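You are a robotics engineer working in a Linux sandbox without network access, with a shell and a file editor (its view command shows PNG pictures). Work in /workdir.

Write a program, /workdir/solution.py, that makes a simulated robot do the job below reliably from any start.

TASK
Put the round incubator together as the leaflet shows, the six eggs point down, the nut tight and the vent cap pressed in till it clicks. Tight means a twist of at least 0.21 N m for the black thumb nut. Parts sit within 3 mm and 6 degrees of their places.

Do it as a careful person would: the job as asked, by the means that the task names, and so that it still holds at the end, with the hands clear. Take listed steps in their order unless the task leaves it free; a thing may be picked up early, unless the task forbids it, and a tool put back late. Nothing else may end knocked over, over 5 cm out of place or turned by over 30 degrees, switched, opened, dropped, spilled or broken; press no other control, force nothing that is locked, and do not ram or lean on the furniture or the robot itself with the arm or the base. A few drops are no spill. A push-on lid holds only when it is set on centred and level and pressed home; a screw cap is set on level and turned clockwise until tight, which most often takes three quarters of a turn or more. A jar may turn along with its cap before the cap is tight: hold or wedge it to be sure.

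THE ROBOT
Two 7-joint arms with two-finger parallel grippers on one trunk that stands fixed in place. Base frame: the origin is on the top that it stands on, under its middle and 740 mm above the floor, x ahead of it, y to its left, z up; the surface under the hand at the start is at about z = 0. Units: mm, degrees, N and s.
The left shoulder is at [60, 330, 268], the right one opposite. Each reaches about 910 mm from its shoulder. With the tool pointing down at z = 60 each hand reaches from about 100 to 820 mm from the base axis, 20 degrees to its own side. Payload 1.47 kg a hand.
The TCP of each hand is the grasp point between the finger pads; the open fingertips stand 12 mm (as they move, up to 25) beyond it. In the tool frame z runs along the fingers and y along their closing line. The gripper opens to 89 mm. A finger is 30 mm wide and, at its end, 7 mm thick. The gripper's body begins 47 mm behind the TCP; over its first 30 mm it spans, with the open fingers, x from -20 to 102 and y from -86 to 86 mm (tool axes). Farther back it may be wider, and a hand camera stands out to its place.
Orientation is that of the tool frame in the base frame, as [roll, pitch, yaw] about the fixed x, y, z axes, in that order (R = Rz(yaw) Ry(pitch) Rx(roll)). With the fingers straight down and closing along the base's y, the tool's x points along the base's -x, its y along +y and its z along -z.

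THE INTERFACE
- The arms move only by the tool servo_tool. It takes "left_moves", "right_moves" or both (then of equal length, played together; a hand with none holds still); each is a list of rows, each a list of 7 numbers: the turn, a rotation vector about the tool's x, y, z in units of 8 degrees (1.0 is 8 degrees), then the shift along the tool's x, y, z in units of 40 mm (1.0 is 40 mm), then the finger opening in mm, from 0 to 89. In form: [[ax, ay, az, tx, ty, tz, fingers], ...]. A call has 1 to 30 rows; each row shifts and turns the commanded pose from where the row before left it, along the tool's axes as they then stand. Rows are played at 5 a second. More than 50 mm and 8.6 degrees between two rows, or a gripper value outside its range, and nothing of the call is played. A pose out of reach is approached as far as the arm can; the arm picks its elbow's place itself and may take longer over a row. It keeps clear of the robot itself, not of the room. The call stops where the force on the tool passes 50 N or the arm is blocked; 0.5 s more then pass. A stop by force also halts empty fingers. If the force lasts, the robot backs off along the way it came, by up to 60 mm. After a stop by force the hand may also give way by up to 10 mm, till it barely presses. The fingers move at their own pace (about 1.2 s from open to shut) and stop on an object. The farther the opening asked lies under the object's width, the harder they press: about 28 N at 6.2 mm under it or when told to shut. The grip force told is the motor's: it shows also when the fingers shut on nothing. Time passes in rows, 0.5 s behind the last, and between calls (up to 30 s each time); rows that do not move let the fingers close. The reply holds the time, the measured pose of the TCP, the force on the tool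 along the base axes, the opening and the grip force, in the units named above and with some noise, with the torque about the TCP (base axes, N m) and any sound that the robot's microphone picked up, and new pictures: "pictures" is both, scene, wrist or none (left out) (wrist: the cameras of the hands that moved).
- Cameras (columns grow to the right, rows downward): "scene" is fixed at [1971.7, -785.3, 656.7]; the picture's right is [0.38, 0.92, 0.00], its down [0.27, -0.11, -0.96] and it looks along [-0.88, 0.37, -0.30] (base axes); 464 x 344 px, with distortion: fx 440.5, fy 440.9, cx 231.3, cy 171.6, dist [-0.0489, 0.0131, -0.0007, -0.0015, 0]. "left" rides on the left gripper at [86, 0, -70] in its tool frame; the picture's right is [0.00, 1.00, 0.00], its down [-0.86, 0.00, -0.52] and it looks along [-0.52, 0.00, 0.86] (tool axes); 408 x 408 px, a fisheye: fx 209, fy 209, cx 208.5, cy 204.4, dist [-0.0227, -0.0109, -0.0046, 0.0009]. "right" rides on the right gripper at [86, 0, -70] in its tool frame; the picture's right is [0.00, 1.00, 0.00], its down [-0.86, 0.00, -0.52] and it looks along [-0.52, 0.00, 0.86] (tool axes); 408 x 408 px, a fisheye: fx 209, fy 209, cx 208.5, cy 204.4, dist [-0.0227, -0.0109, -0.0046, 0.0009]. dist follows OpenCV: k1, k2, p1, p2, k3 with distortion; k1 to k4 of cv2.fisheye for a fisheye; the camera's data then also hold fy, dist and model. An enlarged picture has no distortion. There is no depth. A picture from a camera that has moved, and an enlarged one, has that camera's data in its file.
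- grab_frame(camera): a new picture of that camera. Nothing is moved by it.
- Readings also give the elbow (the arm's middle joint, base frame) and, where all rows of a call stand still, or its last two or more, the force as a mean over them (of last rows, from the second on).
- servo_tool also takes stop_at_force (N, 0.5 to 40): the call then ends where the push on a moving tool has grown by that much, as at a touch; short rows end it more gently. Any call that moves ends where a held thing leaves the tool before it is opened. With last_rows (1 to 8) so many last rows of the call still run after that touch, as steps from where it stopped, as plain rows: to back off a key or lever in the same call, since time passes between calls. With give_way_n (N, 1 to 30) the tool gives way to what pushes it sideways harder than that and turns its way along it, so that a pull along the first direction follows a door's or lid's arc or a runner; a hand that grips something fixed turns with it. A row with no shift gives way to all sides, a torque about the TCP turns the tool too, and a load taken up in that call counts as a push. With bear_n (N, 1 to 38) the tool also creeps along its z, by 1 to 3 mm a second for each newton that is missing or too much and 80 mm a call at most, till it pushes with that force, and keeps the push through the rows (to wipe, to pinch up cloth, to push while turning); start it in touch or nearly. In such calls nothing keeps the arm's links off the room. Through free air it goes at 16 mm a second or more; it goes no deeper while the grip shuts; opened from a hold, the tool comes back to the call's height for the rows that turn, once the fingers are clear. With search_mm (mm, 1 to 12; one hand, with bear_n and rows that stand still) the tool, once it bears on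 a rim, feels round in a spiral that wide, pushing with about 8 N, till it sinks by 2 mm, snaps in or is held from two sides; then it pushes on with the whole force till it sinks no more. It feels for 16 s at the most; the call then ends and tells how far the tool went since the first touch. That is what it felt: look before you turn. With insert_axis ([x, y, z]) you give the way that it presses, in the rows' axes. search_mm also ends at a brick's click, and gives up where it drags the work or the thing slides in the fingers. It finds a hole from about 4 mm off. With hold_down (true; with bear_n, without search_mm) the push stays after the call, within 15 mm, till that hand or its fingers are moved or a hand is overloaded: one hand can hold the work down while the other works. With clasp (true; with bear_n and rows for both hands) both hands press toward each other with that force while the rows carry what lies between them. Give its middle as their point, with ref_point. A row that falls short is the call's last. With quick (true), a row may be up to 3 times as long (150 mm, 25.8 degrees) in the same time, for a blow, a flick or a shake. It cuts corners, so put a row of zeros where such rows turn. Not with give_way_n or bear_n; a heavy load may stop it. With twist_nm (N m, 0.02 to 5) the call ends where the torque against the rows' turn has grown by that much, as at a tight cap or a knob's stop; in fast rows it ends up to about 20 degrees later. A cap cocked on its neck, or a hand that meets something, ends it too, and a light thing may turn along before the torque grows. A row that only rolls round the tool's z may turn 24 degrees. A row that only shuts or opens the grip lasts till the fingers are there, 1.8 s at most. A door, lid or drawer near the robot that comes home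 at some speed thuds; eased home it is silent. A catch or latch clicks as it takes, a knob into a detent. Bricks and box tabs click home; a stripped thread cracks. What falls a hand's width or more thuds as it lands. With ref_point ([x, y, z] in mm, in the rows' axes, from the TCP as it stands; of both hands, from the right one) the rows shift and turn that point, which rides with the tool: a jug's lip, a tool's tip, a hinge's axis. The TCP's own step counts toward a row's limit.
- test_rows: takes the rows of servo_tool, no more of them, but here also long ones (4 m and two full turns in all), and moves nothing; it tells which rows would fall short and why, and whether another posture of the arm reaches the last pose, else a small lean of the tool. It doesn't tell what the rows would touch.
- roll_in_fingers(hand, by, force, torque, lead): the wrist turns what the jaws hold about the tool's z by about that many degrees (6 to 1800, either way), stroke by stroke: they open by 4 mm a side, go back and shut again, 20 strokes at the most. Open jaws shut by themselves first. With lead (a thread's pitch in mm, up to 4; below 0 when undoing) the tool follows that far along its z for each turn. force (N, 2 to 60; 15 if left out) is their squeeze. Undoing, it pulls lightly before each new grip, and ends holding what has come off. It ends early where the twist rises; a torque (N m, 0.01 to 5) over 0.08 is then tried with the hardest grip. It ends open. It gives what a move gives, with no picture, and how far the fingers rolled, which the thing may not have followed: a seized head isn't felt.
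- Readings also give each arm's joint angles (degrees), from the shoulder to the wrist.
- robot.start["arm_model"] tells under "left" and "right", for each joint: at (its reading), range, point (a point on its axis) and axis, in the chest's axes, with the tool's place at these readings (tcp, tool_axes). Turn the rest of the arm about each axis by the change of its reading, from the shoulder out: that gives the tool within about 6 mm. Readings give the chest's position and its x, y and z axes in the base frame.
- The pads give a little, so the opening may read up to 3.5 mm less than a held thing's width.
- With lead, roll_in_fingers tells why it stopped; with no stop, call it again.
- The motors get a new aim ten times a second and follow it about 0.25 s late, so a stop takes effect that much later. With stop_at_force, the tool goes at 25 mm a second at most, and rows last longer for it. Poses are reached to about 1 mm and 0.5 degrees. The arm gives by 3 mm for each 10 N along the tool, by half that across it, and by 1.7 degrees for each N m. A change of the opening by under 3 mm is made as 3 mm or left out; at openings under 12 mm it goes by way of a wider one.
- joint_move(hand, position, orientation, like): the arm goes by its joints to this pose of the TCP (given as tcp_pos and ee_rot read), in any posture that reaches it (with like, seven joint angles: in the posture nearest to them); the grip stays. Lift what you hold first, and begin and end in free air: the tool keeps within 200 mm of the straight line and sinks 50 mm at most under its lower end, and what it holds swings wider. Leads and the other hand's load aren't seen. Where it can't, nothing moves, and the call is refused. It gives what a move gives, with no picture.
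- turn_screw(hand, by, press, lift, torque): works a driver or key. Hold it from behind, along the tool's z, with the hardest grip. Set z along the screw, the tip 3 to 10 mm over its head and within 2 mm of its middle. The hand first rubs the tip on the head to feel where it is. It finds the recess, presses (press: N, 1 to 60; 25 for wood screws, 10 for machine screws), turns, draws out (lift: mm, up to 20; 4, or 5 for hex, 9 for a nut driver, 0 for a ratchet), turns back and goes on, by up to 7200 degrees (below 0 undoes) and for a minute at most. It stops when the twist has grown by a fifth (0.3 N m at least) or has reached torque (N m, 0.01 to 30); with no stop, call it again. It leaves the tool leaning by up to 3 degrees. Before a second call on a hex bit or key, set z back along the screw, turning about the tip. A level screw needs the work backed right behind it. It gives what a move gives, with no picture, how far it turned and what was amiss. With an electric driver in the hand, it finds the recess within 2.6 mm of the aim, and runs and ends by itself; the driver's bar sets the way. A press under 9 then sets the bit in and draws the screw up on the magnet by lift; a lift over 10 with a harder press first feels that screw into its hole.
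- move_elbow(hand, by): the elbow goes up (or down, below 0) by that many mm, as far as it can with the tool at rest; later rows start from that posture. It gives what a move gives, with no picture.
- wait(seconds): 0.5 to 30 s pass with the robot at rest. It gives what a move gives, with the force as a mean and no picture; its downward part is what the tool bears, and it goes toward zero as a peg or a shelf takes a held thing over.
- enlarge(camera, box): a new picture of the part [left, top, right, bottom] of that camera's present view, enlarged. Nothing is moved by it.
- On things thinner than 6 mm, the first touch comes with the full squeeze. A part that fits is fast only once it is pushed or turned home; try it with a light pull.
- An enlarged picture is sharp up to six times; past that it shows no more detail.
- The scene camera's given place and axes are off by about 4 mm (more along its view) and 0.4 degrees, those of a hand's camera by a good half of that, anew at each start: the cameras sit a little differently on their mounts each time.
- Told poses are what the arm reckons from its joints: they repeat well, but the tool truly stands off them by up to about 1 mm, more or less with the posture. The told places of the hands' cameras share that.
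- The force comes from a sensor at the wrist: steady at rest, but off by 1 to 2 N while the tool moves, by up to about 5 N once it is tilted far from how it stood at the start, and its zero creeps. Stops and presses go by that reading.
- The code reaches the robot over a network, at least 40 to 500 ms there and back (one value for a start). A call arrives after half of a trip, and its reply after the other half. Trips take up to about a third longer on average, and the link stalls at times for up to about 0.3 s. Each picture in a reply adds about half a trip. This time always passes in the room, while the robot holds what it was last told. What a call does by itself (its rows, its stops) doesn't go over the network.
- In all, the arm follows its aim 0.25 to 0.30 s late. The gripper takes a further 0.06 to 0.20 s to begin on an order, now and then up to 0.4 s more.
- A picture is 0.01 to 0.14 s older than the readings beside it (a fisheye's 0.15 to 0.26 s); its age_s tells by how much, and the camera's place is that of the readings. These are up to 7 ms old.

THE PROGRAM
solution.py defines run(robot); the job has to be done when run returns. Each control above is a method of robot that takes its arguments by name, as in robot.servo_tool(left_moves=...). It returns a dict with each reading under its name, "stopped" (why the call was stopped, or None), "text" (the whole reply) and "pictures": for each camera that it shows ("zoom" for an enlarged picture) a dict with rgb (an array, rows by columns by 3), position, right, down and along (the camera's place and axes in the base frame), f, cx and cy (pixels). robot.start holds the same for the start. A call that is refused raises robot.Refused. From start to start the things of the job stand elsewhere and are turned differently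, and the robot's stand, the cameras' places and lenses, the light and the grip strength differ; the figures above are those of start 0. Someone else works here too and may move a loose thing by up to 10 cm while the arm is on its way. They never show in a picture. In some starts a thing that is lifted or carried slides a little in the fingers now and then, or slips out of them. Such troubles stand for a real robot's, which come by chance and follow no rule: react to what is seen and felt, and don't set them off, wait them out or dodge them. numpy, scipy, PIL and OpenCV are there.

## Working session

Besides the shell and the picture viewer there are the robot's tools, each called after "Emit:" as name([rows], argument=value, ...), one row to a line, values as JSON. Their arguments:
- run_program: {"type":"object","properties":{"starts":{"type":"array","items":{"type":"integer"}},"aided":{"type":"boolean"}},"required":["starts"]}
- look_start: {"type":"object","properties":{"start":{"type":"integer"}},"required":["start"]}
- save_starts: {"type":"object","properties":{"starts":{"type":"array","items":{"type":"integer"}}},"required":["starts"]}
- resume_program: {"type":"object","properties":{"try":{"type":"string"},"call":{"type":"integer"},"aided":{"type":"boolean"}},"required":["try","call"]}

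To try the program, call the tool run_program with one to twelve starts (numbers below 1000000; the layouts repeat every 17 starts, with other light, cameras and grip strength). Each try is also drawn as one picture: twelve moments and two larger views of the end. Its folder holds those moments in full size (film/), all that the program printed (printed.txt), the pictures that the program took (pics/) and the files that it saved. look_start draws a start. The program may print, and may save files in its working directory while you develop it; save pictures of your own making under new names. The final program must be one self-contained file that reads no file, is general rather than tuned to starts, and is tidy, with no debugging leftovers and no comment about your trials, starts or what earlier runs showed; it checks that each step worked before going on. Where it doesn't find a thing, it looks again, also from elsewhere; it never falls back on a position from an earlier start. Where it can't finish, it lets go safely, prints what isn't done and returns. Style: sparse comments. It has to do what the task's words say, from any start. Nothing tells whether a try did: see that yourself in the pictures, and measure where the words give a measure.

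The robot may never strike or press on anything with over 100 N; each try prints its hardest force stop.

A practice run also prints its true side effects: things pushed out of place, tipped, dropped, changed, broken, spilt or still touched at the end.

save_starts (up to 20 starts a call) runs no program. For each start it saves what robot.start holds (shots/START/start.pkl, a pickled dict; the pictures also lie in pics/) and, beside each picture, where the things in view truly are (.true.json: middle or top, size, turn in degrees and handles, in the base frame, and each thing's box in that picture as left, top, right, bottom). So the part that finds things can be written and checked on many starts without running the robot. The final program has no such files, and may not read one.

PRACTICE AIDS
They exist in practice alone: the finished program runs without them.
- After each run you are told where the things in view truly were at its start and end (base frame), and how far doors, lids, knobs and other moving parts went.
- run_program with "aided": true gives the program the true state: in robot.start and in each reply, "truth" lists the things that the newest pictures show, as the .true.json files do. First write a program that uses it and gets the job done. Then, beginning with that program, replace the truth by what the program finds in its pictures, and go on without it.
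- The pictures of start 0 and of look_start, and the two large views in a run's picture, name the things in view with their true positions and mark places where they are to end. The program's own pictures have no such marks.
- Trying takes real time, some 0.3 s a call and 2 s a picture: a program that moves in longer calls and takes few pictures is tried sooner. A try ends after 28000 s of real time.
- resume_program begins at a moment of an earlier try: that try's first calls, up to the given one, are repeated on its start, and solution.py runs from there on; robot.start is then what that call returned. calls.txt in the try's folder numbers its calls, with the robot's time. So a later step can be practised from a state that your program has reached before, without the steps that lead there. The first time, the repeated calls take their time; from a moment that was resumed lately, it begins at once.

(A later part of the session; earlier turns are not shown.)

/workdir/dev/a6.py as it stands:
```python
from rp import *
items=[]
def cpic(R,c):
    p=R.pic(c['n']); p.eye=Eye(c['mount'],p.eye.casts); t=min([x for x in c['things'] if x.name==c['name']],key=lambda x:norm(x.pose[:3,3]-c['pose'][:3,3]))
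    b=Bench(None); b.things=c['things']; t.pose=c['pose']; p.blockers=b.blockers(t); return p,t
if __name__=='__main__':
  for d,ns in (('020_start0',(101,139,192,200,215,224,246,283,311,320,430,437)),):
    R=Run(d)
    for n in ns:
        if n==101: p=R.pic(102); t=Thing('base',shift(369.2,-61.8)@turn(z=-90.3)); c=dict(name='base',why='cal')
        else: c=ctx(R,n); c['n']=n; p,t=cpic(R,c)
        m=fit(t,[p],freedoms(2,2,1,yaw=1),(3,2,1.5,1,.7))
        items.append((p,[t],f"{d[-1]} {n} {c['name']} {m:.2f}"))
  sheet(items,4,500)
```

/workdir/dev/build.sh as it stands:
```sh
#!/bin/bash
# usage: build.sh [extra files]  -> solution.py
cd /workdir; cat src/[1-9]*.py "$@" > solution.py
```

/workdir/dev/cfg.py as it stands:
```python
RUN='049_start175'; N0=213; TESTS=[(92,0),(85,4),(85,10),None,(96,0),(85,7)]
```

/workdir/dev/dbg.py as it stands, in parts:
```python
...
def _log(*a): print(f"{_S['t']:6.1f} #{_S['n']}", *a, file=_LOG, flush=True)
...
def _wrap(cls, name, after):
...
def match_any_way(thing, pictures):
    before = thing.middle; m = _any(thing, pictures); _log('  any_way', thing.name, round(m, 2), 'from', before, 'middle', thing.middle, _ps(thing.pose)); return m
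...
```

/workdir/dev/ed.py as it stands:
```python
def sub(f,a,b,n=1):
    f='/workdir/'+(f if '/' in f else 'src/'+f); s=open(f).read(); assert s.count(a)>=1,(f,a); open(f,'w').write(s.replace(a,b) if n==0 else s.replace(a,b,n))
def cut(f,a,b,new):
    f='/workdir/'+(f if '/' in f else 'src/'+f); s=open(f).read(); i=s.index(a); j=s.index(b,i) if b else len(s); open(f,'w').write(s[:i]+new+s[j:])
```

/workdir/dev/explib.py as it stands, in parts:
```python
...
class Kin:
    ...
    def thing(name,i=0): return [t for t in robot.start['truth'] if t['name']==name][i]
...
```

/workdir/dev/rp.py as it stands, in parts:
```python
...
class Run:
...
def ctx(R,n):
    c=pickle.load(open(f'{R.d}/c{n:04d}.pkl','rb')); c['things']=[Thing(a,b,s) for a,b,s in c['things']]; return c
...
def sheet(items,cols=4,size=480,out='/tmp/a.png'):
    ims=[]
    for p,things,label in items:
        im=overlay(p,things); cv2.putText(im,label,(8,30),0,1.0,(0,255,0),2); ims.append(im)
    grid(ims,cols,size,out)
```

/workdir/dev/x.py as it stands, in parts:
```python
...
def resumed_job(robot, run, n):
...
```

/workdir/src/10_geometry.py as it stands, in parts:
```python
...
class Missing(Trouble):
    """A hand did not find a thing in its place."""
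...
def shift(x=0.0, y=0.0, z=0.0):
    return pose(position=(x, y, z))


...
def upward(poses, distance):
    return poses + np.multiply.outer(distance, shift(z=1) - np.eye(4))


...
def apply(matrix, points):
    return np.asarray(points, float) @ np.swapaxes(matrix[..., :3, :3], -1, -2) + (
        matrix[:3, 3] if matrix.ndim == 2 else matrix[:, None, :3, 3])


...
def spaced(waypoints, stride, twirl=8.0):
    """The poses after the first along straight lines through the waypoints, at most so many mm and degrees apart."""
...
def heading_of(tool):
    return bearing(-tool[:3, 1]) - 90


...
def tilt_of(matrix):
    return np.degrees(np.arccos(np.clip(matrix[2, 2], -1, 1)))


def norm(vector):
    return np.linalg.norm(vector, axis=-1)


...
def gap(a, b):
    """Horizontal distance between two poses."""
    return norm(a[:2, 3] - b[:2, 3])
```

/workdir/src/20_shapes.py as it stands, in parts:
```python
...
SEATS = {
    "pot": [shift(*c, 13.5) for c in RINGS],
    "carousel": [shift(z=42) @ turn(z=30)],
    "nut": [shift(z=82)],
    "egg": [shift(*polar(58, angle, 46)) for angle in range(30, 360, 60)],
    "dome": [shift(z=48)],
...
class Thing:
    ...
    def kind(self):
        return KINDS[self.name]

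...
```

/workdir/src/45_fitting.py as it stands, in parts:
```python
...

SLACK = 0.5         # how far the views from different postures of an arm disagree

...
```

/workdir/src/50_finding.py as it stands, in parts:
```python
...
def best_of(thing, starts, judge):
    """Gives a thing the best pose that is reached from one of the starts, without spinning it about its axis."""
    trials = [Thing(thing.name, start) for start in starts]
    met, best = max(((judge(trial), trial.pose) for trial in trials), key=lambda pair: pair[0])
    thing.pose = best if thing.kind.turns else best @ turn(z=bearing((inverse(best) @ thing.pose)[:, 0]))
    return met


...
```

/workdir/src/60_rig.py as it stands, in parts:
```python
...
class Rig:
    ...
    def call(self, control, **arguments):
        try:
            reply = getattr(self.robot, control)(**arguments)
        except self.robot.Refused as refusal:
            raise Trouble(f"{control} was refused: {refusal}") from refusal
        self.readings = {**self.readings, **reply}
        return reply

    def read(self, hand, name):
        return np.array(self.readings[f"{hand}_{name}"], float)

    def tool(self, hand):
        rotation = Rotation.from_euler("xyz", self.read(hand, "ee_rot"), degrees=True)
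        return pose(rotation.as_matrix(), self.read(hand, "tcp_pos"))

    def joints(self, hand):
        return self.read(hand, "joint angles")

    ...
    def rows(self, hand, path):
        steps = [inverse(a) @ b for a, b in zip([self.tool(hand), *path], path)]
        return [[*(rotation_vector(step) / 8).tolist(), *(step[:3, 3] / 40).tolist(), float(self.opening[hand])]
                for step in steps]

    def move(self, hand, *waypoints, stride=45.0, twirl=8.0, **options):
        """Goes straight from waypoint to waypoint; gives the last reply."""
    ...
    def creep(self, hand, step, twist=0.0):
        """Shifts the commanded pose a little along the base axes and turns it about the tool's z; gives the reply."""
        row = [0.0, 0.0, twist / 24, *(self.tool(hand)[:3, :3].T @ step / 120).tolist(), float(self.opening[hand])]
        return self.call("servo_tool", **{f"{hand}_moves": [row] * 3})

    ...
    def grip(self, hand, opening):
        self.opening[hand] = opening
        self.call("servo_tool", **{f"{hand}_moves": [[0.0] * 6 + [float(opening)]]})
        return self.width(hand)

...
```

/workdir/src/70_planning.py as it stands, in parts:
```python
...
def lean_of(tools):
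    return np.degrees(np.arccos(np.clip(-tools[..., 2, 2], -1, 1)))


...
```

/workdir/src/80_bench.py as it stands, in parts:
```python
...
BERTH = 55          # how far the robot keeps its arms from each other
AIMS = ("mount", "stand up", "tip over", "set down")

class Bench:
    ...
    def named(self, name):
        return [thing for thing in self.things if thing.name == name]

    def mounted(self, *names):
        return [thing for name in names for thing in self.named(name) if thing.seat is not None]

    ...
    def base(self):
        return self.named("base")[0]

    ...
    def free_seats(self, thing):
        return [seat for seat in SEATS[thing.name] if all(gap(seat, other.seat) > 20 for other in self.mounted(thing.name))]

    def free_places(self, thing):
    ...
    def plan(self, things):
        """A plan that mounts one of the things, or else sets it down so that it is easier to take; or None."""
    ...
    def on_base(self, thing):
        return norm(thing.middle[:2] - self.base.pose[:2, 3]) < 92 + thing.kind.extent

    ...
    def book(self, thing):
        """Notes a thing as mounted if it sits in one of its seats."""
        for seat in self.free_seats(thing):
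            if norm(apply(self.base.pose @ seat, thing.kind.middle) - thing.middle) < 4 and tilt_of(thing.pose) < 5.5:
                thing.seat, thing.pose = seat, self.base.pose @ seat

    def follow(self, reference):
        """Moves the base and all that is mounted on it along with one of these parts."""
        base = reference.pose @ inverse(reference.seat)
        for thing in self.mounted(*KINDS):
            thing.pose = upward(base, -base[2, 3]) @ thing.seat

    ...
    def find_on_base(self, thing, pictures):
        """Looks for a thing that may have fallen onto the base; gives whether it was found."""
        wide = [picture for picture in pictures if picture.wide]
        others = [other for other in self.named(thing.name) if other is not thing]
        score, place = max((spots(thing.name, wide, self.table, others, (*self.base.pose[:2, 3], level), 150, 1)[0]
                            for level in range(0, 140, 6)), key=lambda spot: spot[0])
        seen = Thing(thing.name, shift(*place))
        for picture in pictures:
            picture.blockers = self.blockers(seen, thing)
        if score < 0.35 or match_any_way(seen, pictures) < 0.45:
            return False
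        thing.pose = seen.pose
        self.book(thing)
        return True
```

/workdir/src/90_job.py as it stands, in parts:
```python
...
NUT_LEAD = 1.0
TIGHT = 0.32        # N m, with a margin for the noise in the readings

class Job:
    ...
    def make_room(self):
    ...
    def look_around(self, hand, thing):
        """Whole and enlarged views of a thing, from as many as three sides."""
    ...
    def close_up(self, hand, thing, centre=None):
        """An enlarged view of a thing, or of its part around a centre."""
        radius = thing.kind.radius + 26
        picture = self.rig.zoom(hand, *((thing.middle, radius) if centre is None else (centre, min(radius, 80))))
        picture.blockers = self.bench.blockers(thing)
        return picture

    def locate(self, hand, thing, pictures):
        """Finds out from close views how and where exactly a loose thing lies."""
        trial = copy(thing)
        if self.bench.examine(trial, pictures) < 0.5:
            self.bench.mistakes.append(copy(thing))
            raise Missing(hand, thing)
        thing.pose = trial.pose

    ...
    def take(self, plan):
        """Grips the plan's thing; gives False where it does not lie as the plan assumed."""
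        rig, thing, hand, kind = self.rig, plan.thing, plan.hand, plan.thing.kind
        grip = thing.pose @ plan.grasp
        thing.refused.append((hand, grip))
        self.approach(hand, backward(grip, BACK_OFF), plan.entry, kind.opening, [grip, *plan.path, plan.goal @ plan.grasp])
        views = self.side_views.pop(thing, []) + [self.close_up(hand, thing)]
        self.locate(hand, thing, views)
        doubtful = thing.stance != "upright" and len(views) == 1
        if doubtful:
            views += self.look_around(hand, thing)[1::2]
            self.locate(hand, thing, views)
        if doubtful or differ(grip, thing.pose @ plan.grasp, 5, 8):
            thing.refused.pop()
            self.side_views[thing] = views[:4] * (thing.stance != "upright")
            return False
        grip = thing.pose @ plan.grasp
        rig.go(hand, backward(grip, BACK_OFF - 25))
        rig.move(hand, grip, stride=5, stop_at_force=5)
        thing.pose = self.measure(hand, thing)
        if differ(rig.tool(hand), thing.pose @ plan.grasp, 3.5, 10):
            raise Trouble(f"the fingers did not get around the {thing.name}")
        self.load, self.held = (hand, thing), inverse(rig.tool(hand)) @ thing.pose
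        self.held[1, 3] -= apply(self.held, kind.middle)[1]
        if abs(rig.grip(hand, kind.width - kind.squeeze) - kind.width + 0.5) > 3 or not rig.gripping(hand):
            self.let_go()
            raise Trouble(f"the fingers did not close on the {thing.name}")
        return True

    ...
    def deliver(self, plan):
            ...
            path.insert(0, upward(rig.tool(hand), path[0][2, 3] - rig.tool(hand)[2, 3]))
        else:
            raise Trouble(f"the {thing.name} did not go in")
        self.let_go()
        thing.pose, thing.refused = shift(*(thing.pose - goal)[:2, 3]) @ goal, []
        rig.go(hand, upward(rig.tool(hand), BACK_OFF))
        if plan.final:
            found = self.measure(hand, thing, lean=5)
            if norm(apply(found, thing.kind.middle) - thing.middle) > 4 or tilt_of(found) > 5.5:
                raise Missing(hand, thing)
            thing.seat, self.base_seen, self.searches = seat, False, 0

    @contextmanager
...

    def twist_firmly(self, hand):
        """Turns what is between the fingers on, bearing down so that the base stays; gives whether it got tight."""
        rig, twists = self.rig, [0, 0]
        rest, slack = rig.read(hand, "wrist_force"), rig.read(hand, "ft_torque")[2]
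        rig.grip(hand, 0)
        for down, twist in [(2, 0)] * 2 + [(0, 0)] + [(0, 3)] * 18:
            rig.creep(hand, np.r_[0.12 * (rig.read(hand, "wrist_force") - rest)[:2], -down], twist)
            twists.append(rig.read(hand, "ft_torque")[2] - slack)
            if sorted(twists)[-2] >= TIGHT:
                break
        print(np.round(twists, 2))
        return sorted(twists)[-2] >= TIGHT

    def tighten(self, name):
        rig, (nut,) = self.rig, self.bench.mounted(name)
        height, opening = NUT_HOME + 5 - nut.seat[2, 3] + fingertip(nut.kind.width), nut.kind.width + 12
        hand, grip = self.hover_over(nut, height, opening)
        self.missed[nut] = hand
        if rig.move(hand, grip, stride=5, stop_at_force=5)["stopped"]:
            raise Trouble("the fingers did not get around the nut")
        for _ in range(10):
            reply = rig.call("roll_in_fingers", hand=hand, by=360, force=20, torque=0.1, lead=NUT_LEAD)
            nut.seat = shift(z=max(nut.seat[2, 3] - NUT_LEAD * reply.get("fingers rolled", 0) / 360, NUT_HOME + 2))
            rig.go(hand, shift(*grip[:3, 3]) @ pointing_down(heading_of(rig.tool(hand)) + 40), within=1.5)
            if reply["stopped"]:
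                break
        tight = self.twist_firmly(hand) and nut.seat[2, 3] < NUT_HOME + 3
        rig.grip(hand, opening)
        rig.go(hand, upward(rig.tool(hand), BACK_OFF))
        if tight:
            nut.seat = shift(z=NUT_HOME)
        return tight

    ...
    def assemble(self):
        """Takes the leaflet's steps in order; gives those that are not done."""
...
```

```bash
cd /workdir; python - <<'E'
import sys; sys.path.insert(0,'dev')
from ed import *
sub('45_fitting.py','SLACK = 0.5 ','SLACK = 0.6 ')
cut('90_job.py','    def twist_firmly','    def tighten','''    def twist_firmly(self, hand):
        """Turns what is between the fingers on, bearing down so that the base stays; gives the largest twist."""
        rig = self.rig
        rest, torques = rig.read(hand, "wrist_force"), [rig.read(hand, "ft_torque")[2]]
        rig.grip(hand, 0)
        for down, angle in [(2, 0)] * 2 + [(0, 0)] * 2 + [(0, 3)] * 21:
            rig.creep(hand, np.r_[0.12 * (rig.read(hand, "wrist_force") - rest)[:2], -down], angle)
            torques.append(rig.read(hand, "ft_torque")[2])
            twist = np.convolve(torques, (0.5, 0.5), "valid").max() - np.mean(torques[:5])
            if twist > TIGHT + 0.06:
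                break
        return twist

''')
sub('90_job.py','tight = self.twist_firmly(hand) and','tight = self.twist_firmly(hand) > TIGHT and')
sub('90_job.py','TIGHT = 0.32 ','TIGHT = 0.29 ')
sub('90_job.py','''        doubtful = thing.stance != "upright" and len(views) == 1
        if doubtful:
            views += self.look_around(hand, thing)[1::2]
            self.locate(hand, thing, views)
''','''        doubtful = tilt_of(thing.pose) > ASKEW and len(views) == 1
        if doubtful:
            views += self.look_around(hand, thing)[1::2]
            self.locate(hand, thing, views)
            self.bench.book(thing)
''')
sub('90_job.py','views[:4] * (thing.stance != "upright")','views[:4] * (doubtful or len(views) > 1)')
sub('90_job.py','''            if norm(apply(found, thing.kind.middle) - thing.middle) > 4 or tilt_of(found) > 5.5:
                raise Missing(hand, thing)
            thing.seat, self.base_seen, self.searches = seat, False, 0
''','''            if norm(apply(found, thing.kind.middle) - thing.middle) > 4 or tilt_of(found) > 15:
                raise Missing(hand, thing)
            if tilt_of(found) > ASKEW:
                thing.pose = found
            else:
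                thing.seat, self.base_seen, self.searches = seat, False, 0
''')
sub('80_bench.py','< 4 and tilt_of(thing.pose) < 5.5:','< 4 and tilt_of(thing.pose) < ASKEW:')
sub('80_bench.py','AIMS = (','ASKEW = 3.5         # a part that seems to lean more than this may be out of tolerance\nAIMS = (')
sub('80_bench.py','''        if score < 0.35 or match_any_way(seen, pictures) < 0.45:
''','''        starts = [seen.pose] + [start for seat in self.free_seats(thing) if gap(start := self.base.pose @ seat, seen.pose) < 12]
        if score < 0.35 or best_of(seen, starts, lambda trial: match_any_way(trial, pictures)) < 0.45:
''')
open('dev/dbg.py','a').write('''
_wrap(Job, 'twist_firmly', lambda s, r, *a: (_log('  twist', r), print('twist', round(r, 2))))
''')
E
grep -n "def best_of" -A7 src/50_finding.py; cat dev/e21.py dev/cfg.py
```

```text
170:def best_of(thing, starts, judge):
171-    """Gives a thing the best pose that is reached from one of the starts, without spinning it about its axis."""
172-    trials = [Thing(thing.name, start) for start in starts]
173-    met, best = max(((judge(trial), trial.pose) for trial in trials), key=lambda pair: pair[0])
174-    thing.pose = best if thing.kind.turns else best @ turn(z=bearing((inverse(best) @ thing.pose)[:, 0]))
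175-    return met
176-
177-

def run(robot):
    job=resumed_job(robot,RUN,N0); rig=job.rig; b=job.bench
    b.mounted('nut')[0].seat=shift(z=76); b.follow(b.base)
    real=Job.come_to_rim; done=set()
    def dropping(self,path):
        hand,egg=self.load; path=real(self,path)
        if len(done)>len(b.mounted('egg')) or not TESTS: return path
        done.add(len(done)); test=TESTS.pop(0)
        if test is None: return path
        e=apply(inverse(b.base.pose)@np.array(path)@self.held,[egg.kind.middle])[:,0]
        P=spaced(path,2); e=apply(inverse(b.base.pose)@np.array(P)@self.held,[egg.kind.middle])[:,0]
        i=int(np.argmax(norm(e[:,:2])<test[0])); j=min(i+test[1],len(P)-1)
        rig.go(hand,*P[4:j:5],P[j]); rig.grip(hand,58); rig.call('wait',seconds=1); rig.grip(hand,0)
        raise Trouble(f'dropped on purpose at {test} {e[j]}')
    Job.come_to_rim=dropping
    print(job.persist(50,job.mount,'egg'))
RUN='049_start175'; N0=213; TESTS=[(92,0),(85,4),(85,10),None,(96,0),(85,7)]
```

```bash
cd /workdir; python - <<'E'
import sys; sys.path.insert(0,'dev')
from ed import *
sub('80_bench.py','''        return [seat for seat in SEATS[thing.name] if all(gap(seat, other.seat) > 20 for other in self.mounted(thing.name))]
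''','''        others = [shift(*other.middle) for other in self.named(thing.name) if other is not thing]
        return [seat for seat in SEATS[thing.name] if all(gap(self.base.pose @ seat, other) > 35 for other in others)]
''')
E
cat > dev/e23.py <<'E'

def run(robot):
    job=resumed_job(robot,RUN,N0); b=job.bench
    for name in SEATS:
        for t in b.named(name):
            if t.seat is None and b.on_base(t) and name in BOOK: b.book(t)
    Job.get_bearings=Job.free_parts=lambda s:True
    if TIGHTENED:
        Job.tighten=lambda s,n:True; b.mounted('nut')[0].seat=shift(z=76); b.follow(b.base)
    print(job.assemble()); job.make_room()
E
echo "RUN='054_start170'; N0=417; TIGHTENED=True; BOOK=('dome',)" > dev/cfg.py; dev/build.sh dev/x.py dev/cfg.py dev/e23.py dev/dbg.py
```

```text
(no output)
```

Emit:
resume_program(try="054_start170", call=417, aided=true)

```text
start 170: the program ran to its end; ended at 854 s after 59 calls; force stops 0; side effects: none; picture: runs/056_start170/film.png
truly, at the start (base frame, mm): round incubator base middle [420.0, -53.0, 46.0], turned 0.0 degrees; water pot middle [429.0, 99.0, 13.0], turned -82.0 degrees; water pot middle [416.0, -295.0, 13.0], turned 166.0 degrees; water pot middle [52.0, 111.0, 13.0], turned 13.0 degrees; egg carousel middle [181.0, -25.0, 17.0], turned -7.0 degrees; hatching egg middle [589.0, -67.0, 31.0], turned 0.0 degrees; hatching egg middle [672.0, -195.0, 27.0], turned 57.0 degrees; hatching egg middle [517.0, -274.0, 27.0], turned -169.0 degrees; hatching egg middle [802.0, -112.0, 27.0], turned -90.0 degrees; hatching egg middle [692.0, -321.0, 27.0], turned 13.0 degrees; hatching egg middle [425.0, -220.0, 27.0], turned -91.0 degrees; clear dome middle [634.0, 80.0,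 48.0], turned -1.0 degrees; black thumb nut middle [328.0, -311.0, 9.0], turned 57.0 degrees; vent cap middle [48.0, -239.0, 13.0], turned 148.0 degrees; hatching egg holder middle [655.0, -100.0, 13.0], turned 0.0 degrees; leaflet middle [423.0, 314.0, 133.0], turned 0.0 degrees
truly, at the end (base frame, mm): round incubator base middle [419.0, -53.0, 46.0], turned 0.0 degrees; water pot middle [375.0, -20.0, 27.0], turned -67.0 degrees; water pot middle [420.0, -98.0, 27.0], turned -118.0 degrees; egg carousel middle [420.0, -45.0, 59.0], turned -59.0 degrees; hatching egg middle [478.0, -44.0, 73.0], turned 1.0 degrees; hatching egg middle [390.0, 5.0, 73.0], turned 120.0 degrees; hatching egg middle [362.0, -45.0, 73.0], turned 162.0 degrees; hatching egg middle [449.0, 6.0, 73.0], turned -149.0 degrees; hatching egg middle [449.0, -94.0, 73.0], turned 30.0 degrees; hatching egg middle [392.0, -95.0, 73.0], turned -74.0 degrees; clear dome middle [420.0, -46.0, 96.0], turned -16.0 degrees; black thumb nut middle [419.0, -45.0, 85.0], turned 77.0 degrees; vent cap middle [420.0, -46.0, 146.0], turned 147.0 degrees; leaflet middle [423.0, 315.0, 133.0], turned 0.0 degrees
the right hand did not get through: out of reach
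[]
```

```bash
cd /workdir; cut -c1-240 runs/056_start170/log.txt | head -40; echo "RUN='054_start171'; N0=375; TIGHTENED=True; BOOK=()" > dev/cfg.py; dev/build.sh dev/x.py dev/cfg.py dev/e23.py dev/dbg.py
```

```text
   0.0 #0   book dome True
   0.0 #0 !! no plan []
   0.0 #0 !! no plan []
   0.0 #0 !! no plan []
   0.0 #0 !! no plan []
   0.0 #0 !! no plan []
   0.0 #0 PLAN cap right [  49.5 -241.1    0. ] tilt 0.0 yaw 0.0 lean 42 heading 90 -> [ 200. -200.    0.] tilt 0.0 yaw 0.0 relay
 780.4 #6   examine 1 cap 0.71 [  47.9 -240.2    0. ] tilt 0.0 yaw 0.0 moved [-1.56  0.85  0.  ]
 785.0 #9   measure cap [0.68 0.69] [  47.6 -241.9    0. ] tilt 0.0 yaw 0.0 moved [-0.27 -1.69  0.  ]
 786.9 #10   take True 39.3 21.0
 787.7 #11 !! mount the right hand did not get through: out of reach
 787.7 #11   ONWARD [ 200. -200.    0.] tilt 0.0 yaw 0.0 relay
 787.7 #12   hold [0.69 0.71 0.45] [-0.61  0.41  0.55 -0.    0.06  0.  ] width 39.3
 794.0 #14   hold [0.77] [ 0.03 -0.11 -0.02  0.   -0.27  0.  ] width 39.3
 801.4 #20     servo_tool {'stop_at_force': 4.5} stopped: stopped in row 5 (right hand): touch heard: None
 801.4 #20   lower [-0.14  0.27  0.02] [-0.4  2.3 -0.4]
 803.9 #22 PLAN cap right [ 199.9 -199.7    0. ] tilt 0.0 yaw 0.0 lean 24 heading 45 -> [421.4 -44.6 135. ] tilt 0.0 yaw 0.4 final
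 812.2 #27   examine 1 cap 0.81 [ 199.9 -197.9    0. ] tilt 0.0 yaw 0.0 moved [0.05 1.78 0.  ]
 816.3 #30   measure cap [0.7 0.7] [ 199.3 -198.    -0. ] tilt 0.0 yaw 0.0 moved [-0.66 -0.05 -0.  ]
 818.3 #31   take True 39.3 20.7
 823.9 #33   hold [0.55 0.66 0.38] [-0.61  0.82  0.27 -0.   -0.03 -0.  ] width 39.3
 823.9 #34   measure dome [0.84 0.84] [420.  -47.5  48. ] tilt 0.0 yaw -89.6 moved [-1.44 -2.89 -0.  ]
 831.9 #40     servo_tool {'stop_at_force': 4.5} stopped: stopped in row 7 (right hand): touch heard: None
 831.9 #40   lower [0.36 0.14 0.31] [-0.3  0.2  0.3]
 834.3 #43   measure cap [0.64 0.94] [420.7 -47.1 135. ] tilt 0.2 yaw 0.4 moved [0.34 0.24 0.  ]
 836.2 #46   measure cap [0.94 0.94] [420.4 -47.2 135. ] tilt 0.0 yaw 0.4 moved [0.07 0.14 0.  ]
 841.4 #50     servo_tool {'stop_at_force': 4} stopped: stopped in row 7 (right hand): touch heard: None
 848.6 #56     servo_tool {} stopped: None heard: snap
 849.8 #57   pressed
 853.9 #59 END real 111
```

Emit:
resume_program(try="054_start171", call=375, aided=true)

```text
start 171: the program ran to its end; ended at 1325 s after 327 calls; force stops 0; side effects: none; picture: runs/057_start171/film.png
truly, at the start (base frame, mm): round incubator base middle [474.0, 48.0, 46.0], turned 180.0 degrees; water pot middle [687.0, 176.0, 13.0], turned -77.0 degrees; water pot middle [605.0, -39.0, 13.0], turned -179.0 degrees; water pot middle [618.0, 110.0, 13.0], turned 161.0 degrees; egg carousel middle [795.0, -38.0, 17.0], turned 121.0 degrees; hatching egg middle [648.0, -46.0, 21.0], turned -64.0 degrees; hatching egg middle [97.0, 103.0, 27.0], turned 49.0 degrees; hatching egg middle [151.0, 216.0, 27.0], turned 109.0 degrees; hatching egg middle [311.0, 156.0, 32.0], turned 176.0 degrees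; hatching egg middle [415.0, 266.0, 27.0], turned -23.0 degrees; hatching egg middle [297.0, 225.0, 27.0], turned -80.0 degrees; clear dome middle [277.0, -36.0, 48.0], turned -151.0 degrees; black thumb nut middle [713.0, 355.0, 9.0], turned 148.0 degrees; vent cap middle [810.0, 127.0, 13.0], turned 0.0 degrees; hatching egg holder middle [242.0, 132.0, 13.0], turned 174.0 degrees
truly, at the end (base frame, mm): round incubator base middle [474.0, 48.0, 46.0], turned 180.0 degrees; egg carousel middle [474.0, 40.0, 59.0], turned 180.0 degrees; hatching egg middle [503.0, -10.0, 73.0], turned -143.0 degrees; hatching egg middle [445.0, -11.0, 73.0], turned 49.0 degrees; hatching egg middle [416.0, 40.0, 73.0], turned 153.0 degrees; hatching egg middle [445.0, 90.0, 73.0], turned -127.0 degrees; hatching egg middle [504.0, 89.0, 73.0], turned 7.0 degrees; hatching egg middle [532.0, 39.0, 73.0], turned -79.0 degrees; clear dome middle [472.0, 40.0, 96.0], turned -136.0 degrees; black thumb nut middle [474.0, 40.0, 85.0], turned 104.0 degrees; vent cap middle [472.0, 40.0, 146.0], turned -16.0 degrees
the fingers did not get around the egg
the egg is not where it was expected
the egg is not where it was expected
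[]
```

```bash
cd /workdir; grep -E "!!|PLAN|examine|book|find_|measure egg|truth hatching" runs/057_start171/log.txt | cut -c1-200 | sed -n 5,100p; cat > dev/e22.py <<'E'

def run(robot):
    job=resumed_job(robot,'054_start170',463); rig=job.rig; hand='right'
    rig.opening[hand]=34
    print('joints',rig.joints(hand))
    t=rig.tool(hand); print(t[:3,3])
    for d in [(0,0,3),(0,0,7),(0,0,15),(0,0,30),(0,5,30),(0,10,30),(0,20,30),(10,0,30),(20,0,30),(-10,0,30),(0,-3,0),(0,-6,0)]:
        r=rig.call('test_rows',right_moves=rig.rows(hand,[shift(*d)@t]))
        print(d, r['text'][:130])
    for k in range(3):
        r=rig.move(hand,upward(t,27),stride=30); print(rig.tool(hand)[:3,3],rig.joints(hand),[l for l in r['text'].split('\n') if 'reach' in l])
E
dev/build.sh dev/x.py dev/e22.py; tail -3 runs/056_start170/calls.txt; head -3 runs/056_start170/calls.txt
```

```text
 776.4 #3   examine 1 egg 0.82 [633.2 -68.   17. ] tilt 81.3 yaw -35.9 moved [-11.12 -26.12  16.96]
 790.1 #15   examine 4 egg 0.78 [633.2 -68.4  17.2] tilt 81.8 yaw -35.5 moved [ 0.04 -0.42  0.23]
 790.1 #15   book egg False
 790.1 #15 PLAN egg left [311.5 157.7   0. ] tilt 0.0 yaw 0.0 lean 0 heading -30 -> [444.2  91.5  46. ] tilt 0.0 yaw -0.8 final
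 805.5 #21   examine 1 egg 0.76 [310.6 163.9   4.6] tilt 12.8 yaw -1.0 moved [-0.91  6.23  4.59]
 818.5 #33   examine 4 egg 0.88 [309.7 164.5   6. ] tilt 14.6 yaw -0.1 moved [-0.89  0.61  1.38]
 818.5 #33   book egg False
 818.5 #33 PLAN egg left [309.7 164.5   6. ] tilt 14.6 yaw -0.1 lean 3 heading -90 -> [444.2  91.5  46. ] tilt 0.0 yaw 59.2 final
 829.2 #38   examine 5 egg 0.9 [309.7 164.8   6. ] tilt 15.0 yaw -0.0 moved [-0.04  0.28  0.03]
 833.7 #41   measure egg [0.89 0.89] [310.5 165.1   6. ] tilt 15.0 yaw -0.0 moved [0.76 0.35 0.  ]
 838.2 #43       truth hatching egg [371.0, 153.0, 64.0] tilt 9 yaw -159.0
 843.0 #45       truth hatching egg [446.0, 91.0, 111.0] tilt 1 yaw -127.0
 846.8 #49       truth hatching egg [445.0, 90.0, 90.0] tilt 1 yaw -127.0
 852.4 #53       truth hatching egg [446.0, 90.0, 73.0] tilt 1 yaw -127.0
 855.0 #56   measure egg [0.94 0.94] [442.   91.8  46. ] tilt 1.4 yaw 59.3 moved [-0.68 -0.25  0.01]
 855.0 #56 PLAN egg left [414.8 267.2   0. ] tilt 0.0 yaw 0.0 lean 0 heading -15 -> [500.5  91.5  46. ] tilt 0.0 yaw 29.3 final
 858.2 #59   examine 1 egg 0.9 [412.9 266.9   0. ] tilt 0.0 yaw 0.0 moved [-1.86 -0.3   0.  ]
 862.8 #62   measure egg [0.93 0.93] [412.5 267.5  -0. ] tilt 0.0 yaw 0.0 moved [-0.41  0.65 -0.  ]
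 866.9 #64       truth hatching egg [477.0, 211.0, 53.0] tilt 1 yaw -10.0
 871.2 #66       truth hatching egg [503.0, 92.0, 112.0] tilt 1 yaw 6.0
 875.1 #70       truth hatching egg [504.0, 90.0, 90.0] tilt 1 yaw 7.0
 880.7 #74       truth hatching egg [504.0, 90.0, 74.0] tilt 1 yaw 6.0
 883.3 #77   measure egg [0.94 0.94] [500.5  90.6  46. ] tilt 1.9 yaw 29.4 moved [-0.92 -0.09  0.01]
 883.3 #77 PLAN egg left [296.  226.4   0. ] tilt 0.0 yaw 0.0 lean 0 heading -30 -> [529.5  40.7  46. ] tilt 0.0 yaw -0.6 final
 891.5 #82   examine 1 egg 0.89 [294.7 227.8   0. ] tilt 0.0 yaw 0.0 moved [-1.32  1.37  0.  ]
 895.9 #85   measure egg [0.94 0.94] [294.7 227.6   0. ] tilt 0.0 yaw 0.0 moved [-0.05 -0.17  0.  ]
 903.2 #87       truth hatching egg [598.0, 130.0, 43.0] tilt 1 yaw -71.0
 907.5 #89       truth hatching egg [532.0, 40.0, 112.0] tilt 1 yaw -80.0
 911.4 #93       truth hatching egg [532.0, 39.0, 91.0] tilt 1 yaw -80.0
 914.9 #95       truth hatching egg [532.0, 39.0, 73.0] tilt 1 yaw -80.0
 917.5 #98   measure egg [0.95 0.95] [529.   41.5  46. ] tilt 2.4 yaw -0.7 moved [-0.59  0.57  0.03]
 917.5 #98 PLAN egg right [151.2 218.8   0. ] tilt 0.0 yaw 0.0 lean 24 heading -30 -> [414.   42.5  46. ] tilt 0.0 yaw 44.3 final
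 957.3 #104   examine 1 egg 0.87 [151.4 216.6   0. ] tilt 0.0 yaw 0.0 moved [ 0.18 -2.18  0.  ]
 962.0 #107   measure egg [0.89 0.89] [151.2 216.9   0. ] tilt 0.0 yaw 0.0 moved [-0.21  0.27  0.  ]
 968.9 #109       truth hatching egg [359.0, 132.0, 64.0] tilt 0 yaw 139.0
 973.4 #111       truth hatching egg [412.0, 43.0, 110.0] tilt 0 yaw 154.0
 975.4 #114       truth hatching egg [416.0, 40.0, 110.0] tilt 0 yaw 154.0
 977.4 #115       truth hatching egg [417.0, 40.0, 89.0] tilt 0 yaw 153.0
 982.8 #119       truth hatching egg [416.0, 41.0, 75.0] tilt 0 yaw 153.0
 985.6 #122   measure egg [0.93 0.93] [416.5  38.5  46. ] tilt 2.2 yaw 44.4 moved [-1.05 -1.63  0.02]
 985.6 #122 PLAN egg left [ 96.  105.9   0. ] tilt 0.0 yaw 0.0 lean 12 heading -75 -> [445.6 -11.   46. ] tilt 0.0 yaw -0.6 final
 997.6 #128   examine 1 egg 0.91 [ 95.2 106.3   0. ] tilt 0.0 yaw 0.0 moved [-0.87  0.39  0.  ]
1001.9 #131   measure egg [0.92 0.92] [ 95.6 106.   -0. ] tilt 0.0 yaw 0.0 moved [ 0.48 -0.34 -0.  ]
1007.8 #133       truth hatching egg [293.0, 92.0, 69.0] tilt 1 yaw 64.0
1013.2 #135       truth hatching egg [448.0, -13.0, 113.0] tilt 0 yaw 49.0
1015.1 #138       truth hatching egg [444.0, -10.0, 114.0] tilt 0 yaw 49.0
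1018.1 #140       truth hatching egg [445.0, -11.0, 91.0] tilt 1 yaw 48.0
1023.7 #144       truth hatching egg [445.0, -11.0, 73.0] tilt 0 yaw 48.0
1026.4 #147   measure egg [0.92 0.92] [443.6  -8.4  46. ] tilt 2.0 yaw -0.7 moved [ 0.17 -0.2   0.02]
1026.4 #147 PLAN egg left [633.2 -68.4  17.2] tilt 81.8 yaw -35.5 lean 28 heading 51 -> [ 640. -100.    0.] tilt 0.0 yaw -60.0 relay
1034.8 #152   examine 5 egg 0.64 [633.2 -68.3  17.2] tilt 81.9 yaw -35.5 moved [-0.03  0.12  0.04]
1043.6 #155   measure egg [0.38 0.89] [629.2 -64.7  17.2] tilt 81.9 yaw -35.5 moved [-4.02  3.57  0.  ]
1043.6 #155 !! take the fingers did not get around the egg
1043.6 #155 PLAN egg left [629.2 -64.7  17.2] tilt 81.9 yaw -35.5 lean 38 heading -129 -> [ 640. -100.    0.] tilt 0.0 yaw -60.0 relay
1055.3 #161   examine 1 egg 0.46 [630.6 -65.3  18.3] tilt 84.0 yaw -33.1 moved [ 1.41 -0.62  1.03]
1055.3 #161 !! take the egg is not where it was expected
1064.2 #166   examine 1 egg 0.78 [628.9 -67.4  18.1] tilt 83.7 yaw -35.8 moved [-17.29 -27.52  18.12]
1064.2 #166   find_on_table egg True [628.9 -67.4  18.1] tilt 83.7 yaw -35.8
1064.2 #166   find_again egg [628.9 -67.4  18.1] tilt 83.7 yaw -35.8
1064.2 #166 PLAN egg left [628.9 -67.4  18.1] tilt 83.7 yaw -35.8 lean 33 heading 52 -> [ 640. -100.    0.] tilt 0.0 yaw -60.0 relay
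1072.8 #170   examine 1 egg 0.6 [662.7 -15.9  26.4] tilt 101.1 yaw -31.3 moved [33.75 51.51  8.27]
1096.8 #187   examine 4 egg 0.73 [628.7 -65.6  18.1] tilt 83.7 yaw -36.3 moved [-33.95 -49.68  -8.28]
1096.8 #187   book egg False
1096.8 #187 PLAN egg left [628.7 -65.6  18.1] tilt 83.7 yaw -36.3 lean 33 heading 52 -> [ 640. -100.    0.] tilt 0.0 yaw -60.0 relay
1104.0 #190   examine 5 egg 0.75 [628.7 -65.5  18.2] tilt 84.0 yaw -36.3 moved [-0.02  0.1   0.11]
1113.4 #193 !! take the egg is not where it was expected
1121.8 #198   examine 1 egg 0.73 [629.9 -64.4  17.9] tilt 83.3 yaw -33.9 moved [-17.87 -28.61  17.9 ]
1121.8 #198   find_on_table egg True [629.9 -64.4  17.9] tilt 83.3 yaw -33.9
1121.8 #198   find_again egg [629.9 -64.4  17.9] tilt 83.3 yaw -33.9
1121.8 #198 PLAN egg left [629.9 -64.4  17.9] tilt 83.3 yaw -33.9 lean 44 heading -126 -> [ 640. -100.    0.] tilt 0.0 yaw -60.0 relay
1131.0 #202   examine 1 egg 0.73 [630.7 -64.5  16.9] tilt 81.1 yaw -35.1 moved [ 0.87 -0.13 -1.02]
1147.2 #216   examine 4 egg 0.75 [629.2 -65.6  17.2] tilt 81.7 yaw -35.6 moved [-1.58 -1.05  0.29]
1147.2 #216   book egg False
1147.2 #216 PLAN egg left [629.2 -65.6  17.2] tilt 81.7 yaw -35.6 lean 44 heading -129 -> [ 640. -100.    0.] tilt 0.0 yaw -60.0 relay
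1161.7 #221   examine 5 egg 0.76 [629.5 -65.5  16.9] tilt 81.3 yaw -35.4 moved [ 0.32  0.1  -0.23]
1170.1 #224   measure egg [0.78 0.79] [630.3 -64.6  16.9] tilt 81.3 yaw -35.4 moved [0.83 0.91 0.  ]
1176.2 #226       truth hatching egg [647.0, -99.0, 59.0] tilt 4 yaw -142.0
1179.8 #229       truth hatching egg [648.0, -101.0, 32.0] tilt 3 yaw -142.0
1184.6 #233       truth hatching egg [648.0, -101.0, 28.0] tilt 3 yaw -142.0
1185.9 #234       truth hatching egg [646.0, -102.0, 27.0] tilt 0 yaw -142.0
1187.2 #235 PLAN egg right [ 639.6 -100.7    0. ] tilt 0.0 yaw -60.0 lean 0 heading 15 -> [501.   -9.6  46. ] tilt 0.0 yaw -60.7 final
1198.2 #241   examine 1 egg 0.91 [ 647.9 -102.8    0. ] tilt 0.0 yaw -60.0 moved [ 8.27 -2.18  0.  ]
1198.2 #241 PLAN egg right [ 647.9 -102.8    0. ] tilt 0.0 yaw -60.0 lean 0 heading 15 -> [501.   -9.6  46. ] tilt 0.0 yaw -60.7 final
1200.4 #244   examine 1 egg 0.91 [ 647.8 -102.9    0. ] tilt 0.0 yaw -60.0 moved [-0.09 -0.08  0.  ]
1204.8 #247   measure egg [0.95 0.95] [ 647.6 -102.7   -0. ] tilt 0.0 yaw -60.0 moved [-0.15  0.22 -0.  ]
1209.1 #249       truth hatching egg [575.0, -73.0, 45.0] tilt 0 yaw -144.0
1214.9 #251       truth hatching egg [499.0, -10.0, 105.0] tilt 0 yaw -144.0
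1216.8 #254       truth hatching egg [503.0, -11.0, 105.0] tilt 1 yaw -143.0
1218.5 #255       truth hatching egg [503.0, -11.0, 90.0] tilt 0 yaw -143.0
1224.0 #259       truth hatching egg [503.0, -11.0, 73.0] tilt 0 yaw -143.0
1226.4 #262   measure egg [0.89 0.89] [503.  -11.4  46. ] tilt 2.3 yaw -60.6 moved [-1.31 -0.27  0.02]
1226.4 #262 PLAN dome left [277.3 -34.8   0. ] tilt 0.0 yaw 0.0 lean 0 heading -60 -> [475.6  39.   48. ] tilt 0.0 yaw 14.4 final
1239.1 #268   examine 1 dome 0.9 [275.2 -33.9   0. ] tilt 0.0 yaw 0.0 moved [-2.13  0.86  0.  ]
1263.7 #284 PLAN cap left [807.3 127.9   0. ] tilt 0.0 yaw 0.0 lean 24 heading -15 -> [471.7  41.4 135. ] tilt 0.0 yaw -15.7 final
1272.5 #289   examine 1 cap 0.96 [805.4 127.6   0. ] tilt 0.0 yaw 0.0 moved [-1.88 -0.26  0.  ]
474 849.8 s servo_tool
475 851.4 s servo_tool
476 853.9 s joint_move
1 1.2 s servo_tool
2 3.0 s servo_tool
3 6.8 s joint_move
```

```bash
cd /workdir; python - <<'E'
import sys; sys.path.insert(0,'dev')
from ed import *
sub('90_job.py','''        views = self.side_views.pop(thing, []) + [self.close_up(hand, thing)]
''','''        views = [view for view in self.side_views.pop(thing, []) if view.eye is rig.eyes[hand]] + [self.close_up(hand, thing)]
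''')
E
grep -E "#19[0-4] " runs/057_start171/log.txt | cut -c1-200; cd dev; cat > a11.py <<'E'
from a6 import *
R=Run('057_start171'); R.eyes['left'].casts=Run('054_start171').eyes['left'].casts
items=[]
for n in(155,161,170,193,224):
    c=ctx(R,n); c['n']=n; p,t=cpic(R,c); items.append((p,[t],f"{n}"))
sheet(items,3,520)
E
python a11.py; cd ..; dev/build.sh dev/x.py dev/e22.py; sed -i "s/'054_start170',463/'054_start170',417/" solution.py
```

```text
1104.0 #190   examine 5 egg 0.75 [628.7 -65.5  18.2] tilt 84.0 yaw -36.3 moved [-0.02  0.1   0.11]
1113.4 #193   measure FAILED egg [0.34 0.44]
1113.4 #193 !! take the egg is not where it was expected
```

View /tmp/a.png

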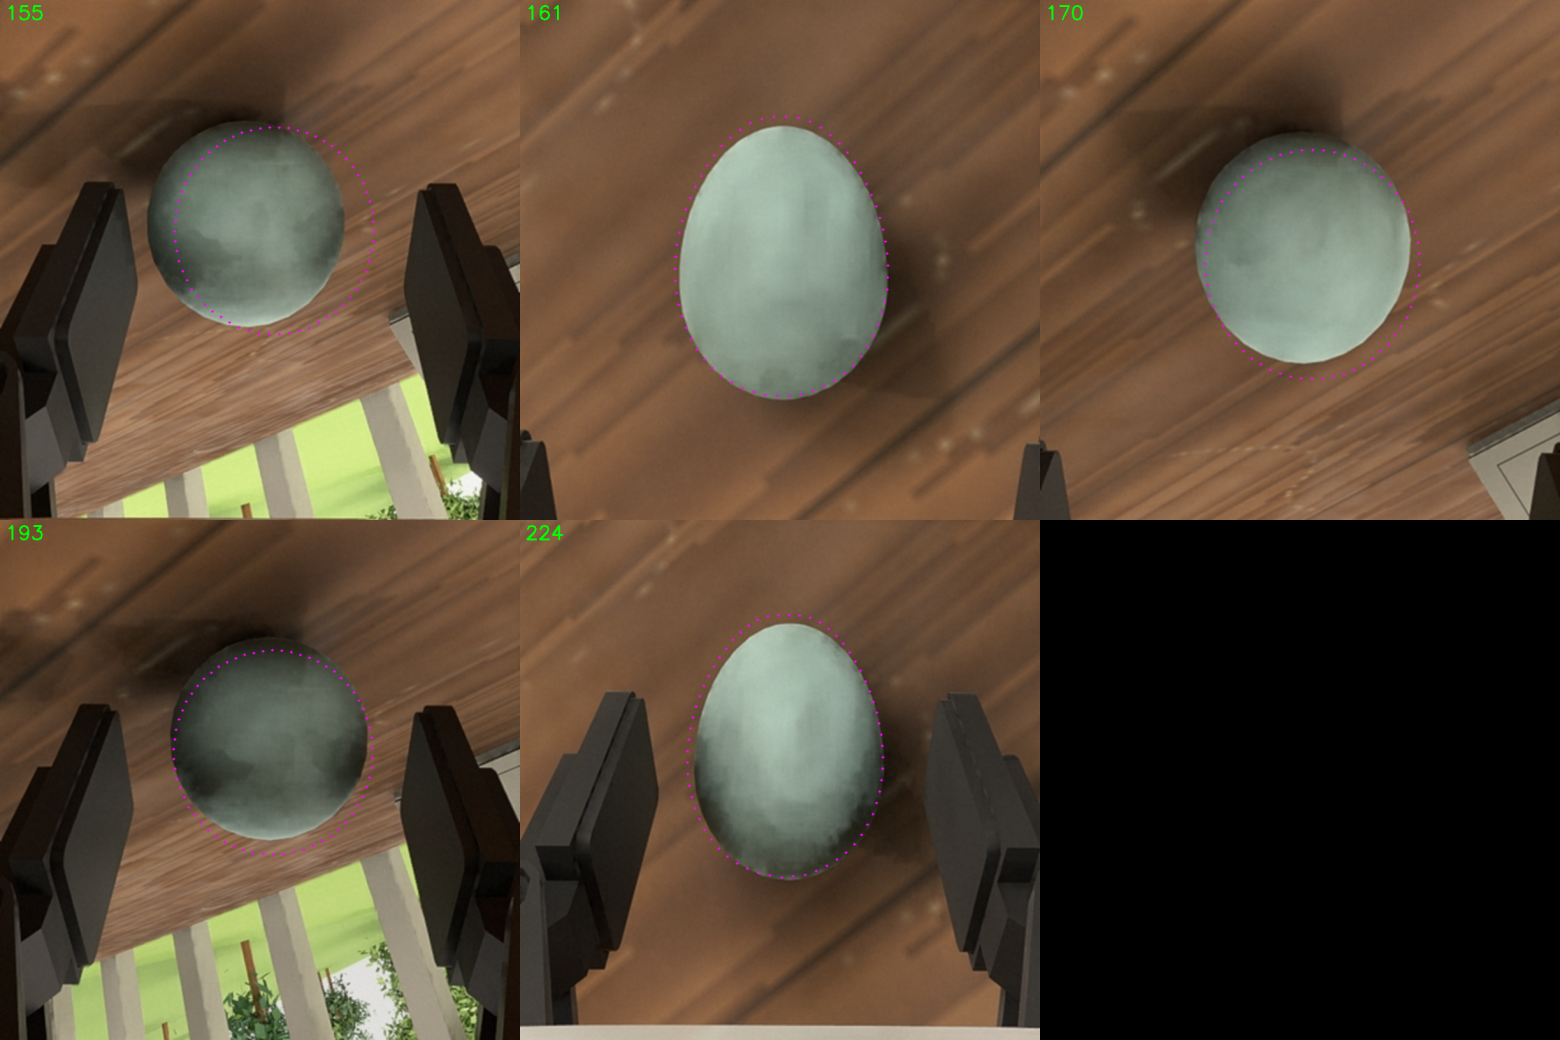

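Emit:
resume_program(try="056_start170", call=427, aided=true)

```text
start 170: the program ran to its end; ended at 791 s after 15 calls; force stops 0; side effects: ri vent is still touched; picture: runs/058_start170/film.png
truly, at the start (base frame, mm): round incubator base middle [420.0, -53.0, 46.0], turned 0.0 degrees; water pot middle [429.0, 99.0, 13.0], turned -82.0 degrees; water pot middle [416.0, -295.0, 13.0], turned 166.0 degrees; water pot middle [52.0, 111.0, 13.0], turned 13.0 degrees; egg carousel middle [181.0, -25.0, 17.0], turned -7.0 degrees; hatching egg middle [589.0, -67.0, 31.0], turned 0.0 degrees; hatching egg middle [672.0, -195.0, 27.0], turned 57.0 degrees; hatching egg middle [517.0, -274.0, 27.0], turned -169.0 degrees; hatching egg middle [802.0, -112.0, 27.0], turned -90.0 degrees; hatching egg middle [692.0, -321.0, 27.0], turned 13.0 degrees; hatching egg middle [425.0, -220.0, 27.0], turned -91.0 degrees; clear dome middle [634.0, 80.0, 48.0], turned -1.0 degrees; black thumb nut middle [328.0, -311.0, 9.0], turned 57.0 degrees; vent cap middle [48.0, -239.0, 13.0], turned 148.0 degrees; hatching egg holder middle [655.0, -100.0, 13.0], turned 0.0 degrees; leaflet middle [423.0, 314.0, 133.0], turned 0.0 degrees
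truly, at the end (base frame, mm): round incubator base middle [419.0, -53.0, 46.0], turned 0.0 degrees; egg carousel middle [420.0, -45.0, 59.0], turned -59.0 degrees; hatching egg middle [478.0, -44.0, 73.0], turned 1.0 degrees; hatching egg middle [390.0, 5.0, 73.0], turned 120.0 degrees; hatching egg middle [362.0, -45.0, 73.0], turned 162.0 degrees; hatching egg middle [449.0, 6.0, 73.0], turned -149.0 degrees; hatching egg middle [449.0, -94.0, 73.0], turned 29.0 degrees; hatching egg middle [392.0, -95.0, 73.0], turned -74.0 degrees; clear dome middle [421.0, -46.0, 96.0], turned -16.0 degrees; black thumb nut middle [419.0, -45.0, 85.0], turned 77.0 degrees; vent cap middle [47.0, -239.0, 40.0], turned 147.0 degrees; leaflet middle [423.0, 315.0, 133.0], turned 0.0 degrees
joints [ 87.2  -7.3   6.  167.2   3.3  62.    0.1]
[  47.3 -233.6   35.8]
(0, 0, 3) every row is in reach
(0, 0, 7) every row is in reach
(0, 0, 15) every row is in reach
(0, 0, 30) every row is in reach
(0, 5, 30) every row is in reach
(0, 10, 30) every row is in reach
(0, 20, 30) every row is in reach
(10, 0, 30) every row is in reach
(20, 0, 30) every row is in reach
(-10, 0, 30) every row is in reach
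(0, -3, 0) every row is in reach
(0, -6, 0) every row is in reach
[  47.4 -233.4   62.7] [ 87.1 -14.4   6.2 166.8   3.6  69.5  -0.2] []
[  47.3 -233.3   62.7] [ 87.1 -14.4   6.2 166.8   3.6  69.5  -0.2] []
[  47.3 -233.3   62.7] [ 87.1 -14.4   6.2 166.8   3.6  69.5  -0.2] []
```

```bash
cd /workdir; cat > dev/e22.py <<'E'

def run(robot):
    job=resumed_job(robot,'054_start170',417); rig=job.rig; hand='right'; b=job.bench
    b.book(b.named('dome')[0])
    rig.opening[hand]=34
    p=b.plan(b.named('cap')); t=rig.tool(hand)
    print(t[:3,3]); print(np.array([np.r_[q[:3,3],heading_of(q),lean_of(q)] for q in p.path]))
    rows=rig.rows(hand, spaced([t,*p.path],30))
    print(np.array(rows[:3]))
    print(rig.call('test_rows',right_moves=rows)['text'][:400])
    r=rig.move(hand,*p.path,stride=30); print(rig.tool(hand)[:3,3],rig.joints(hand),[l for l in r['text'].split('\n') if 'reach' in l])
E
dev/build.sh dev/x.py dev/e22.py
```

```text
(no output)
```

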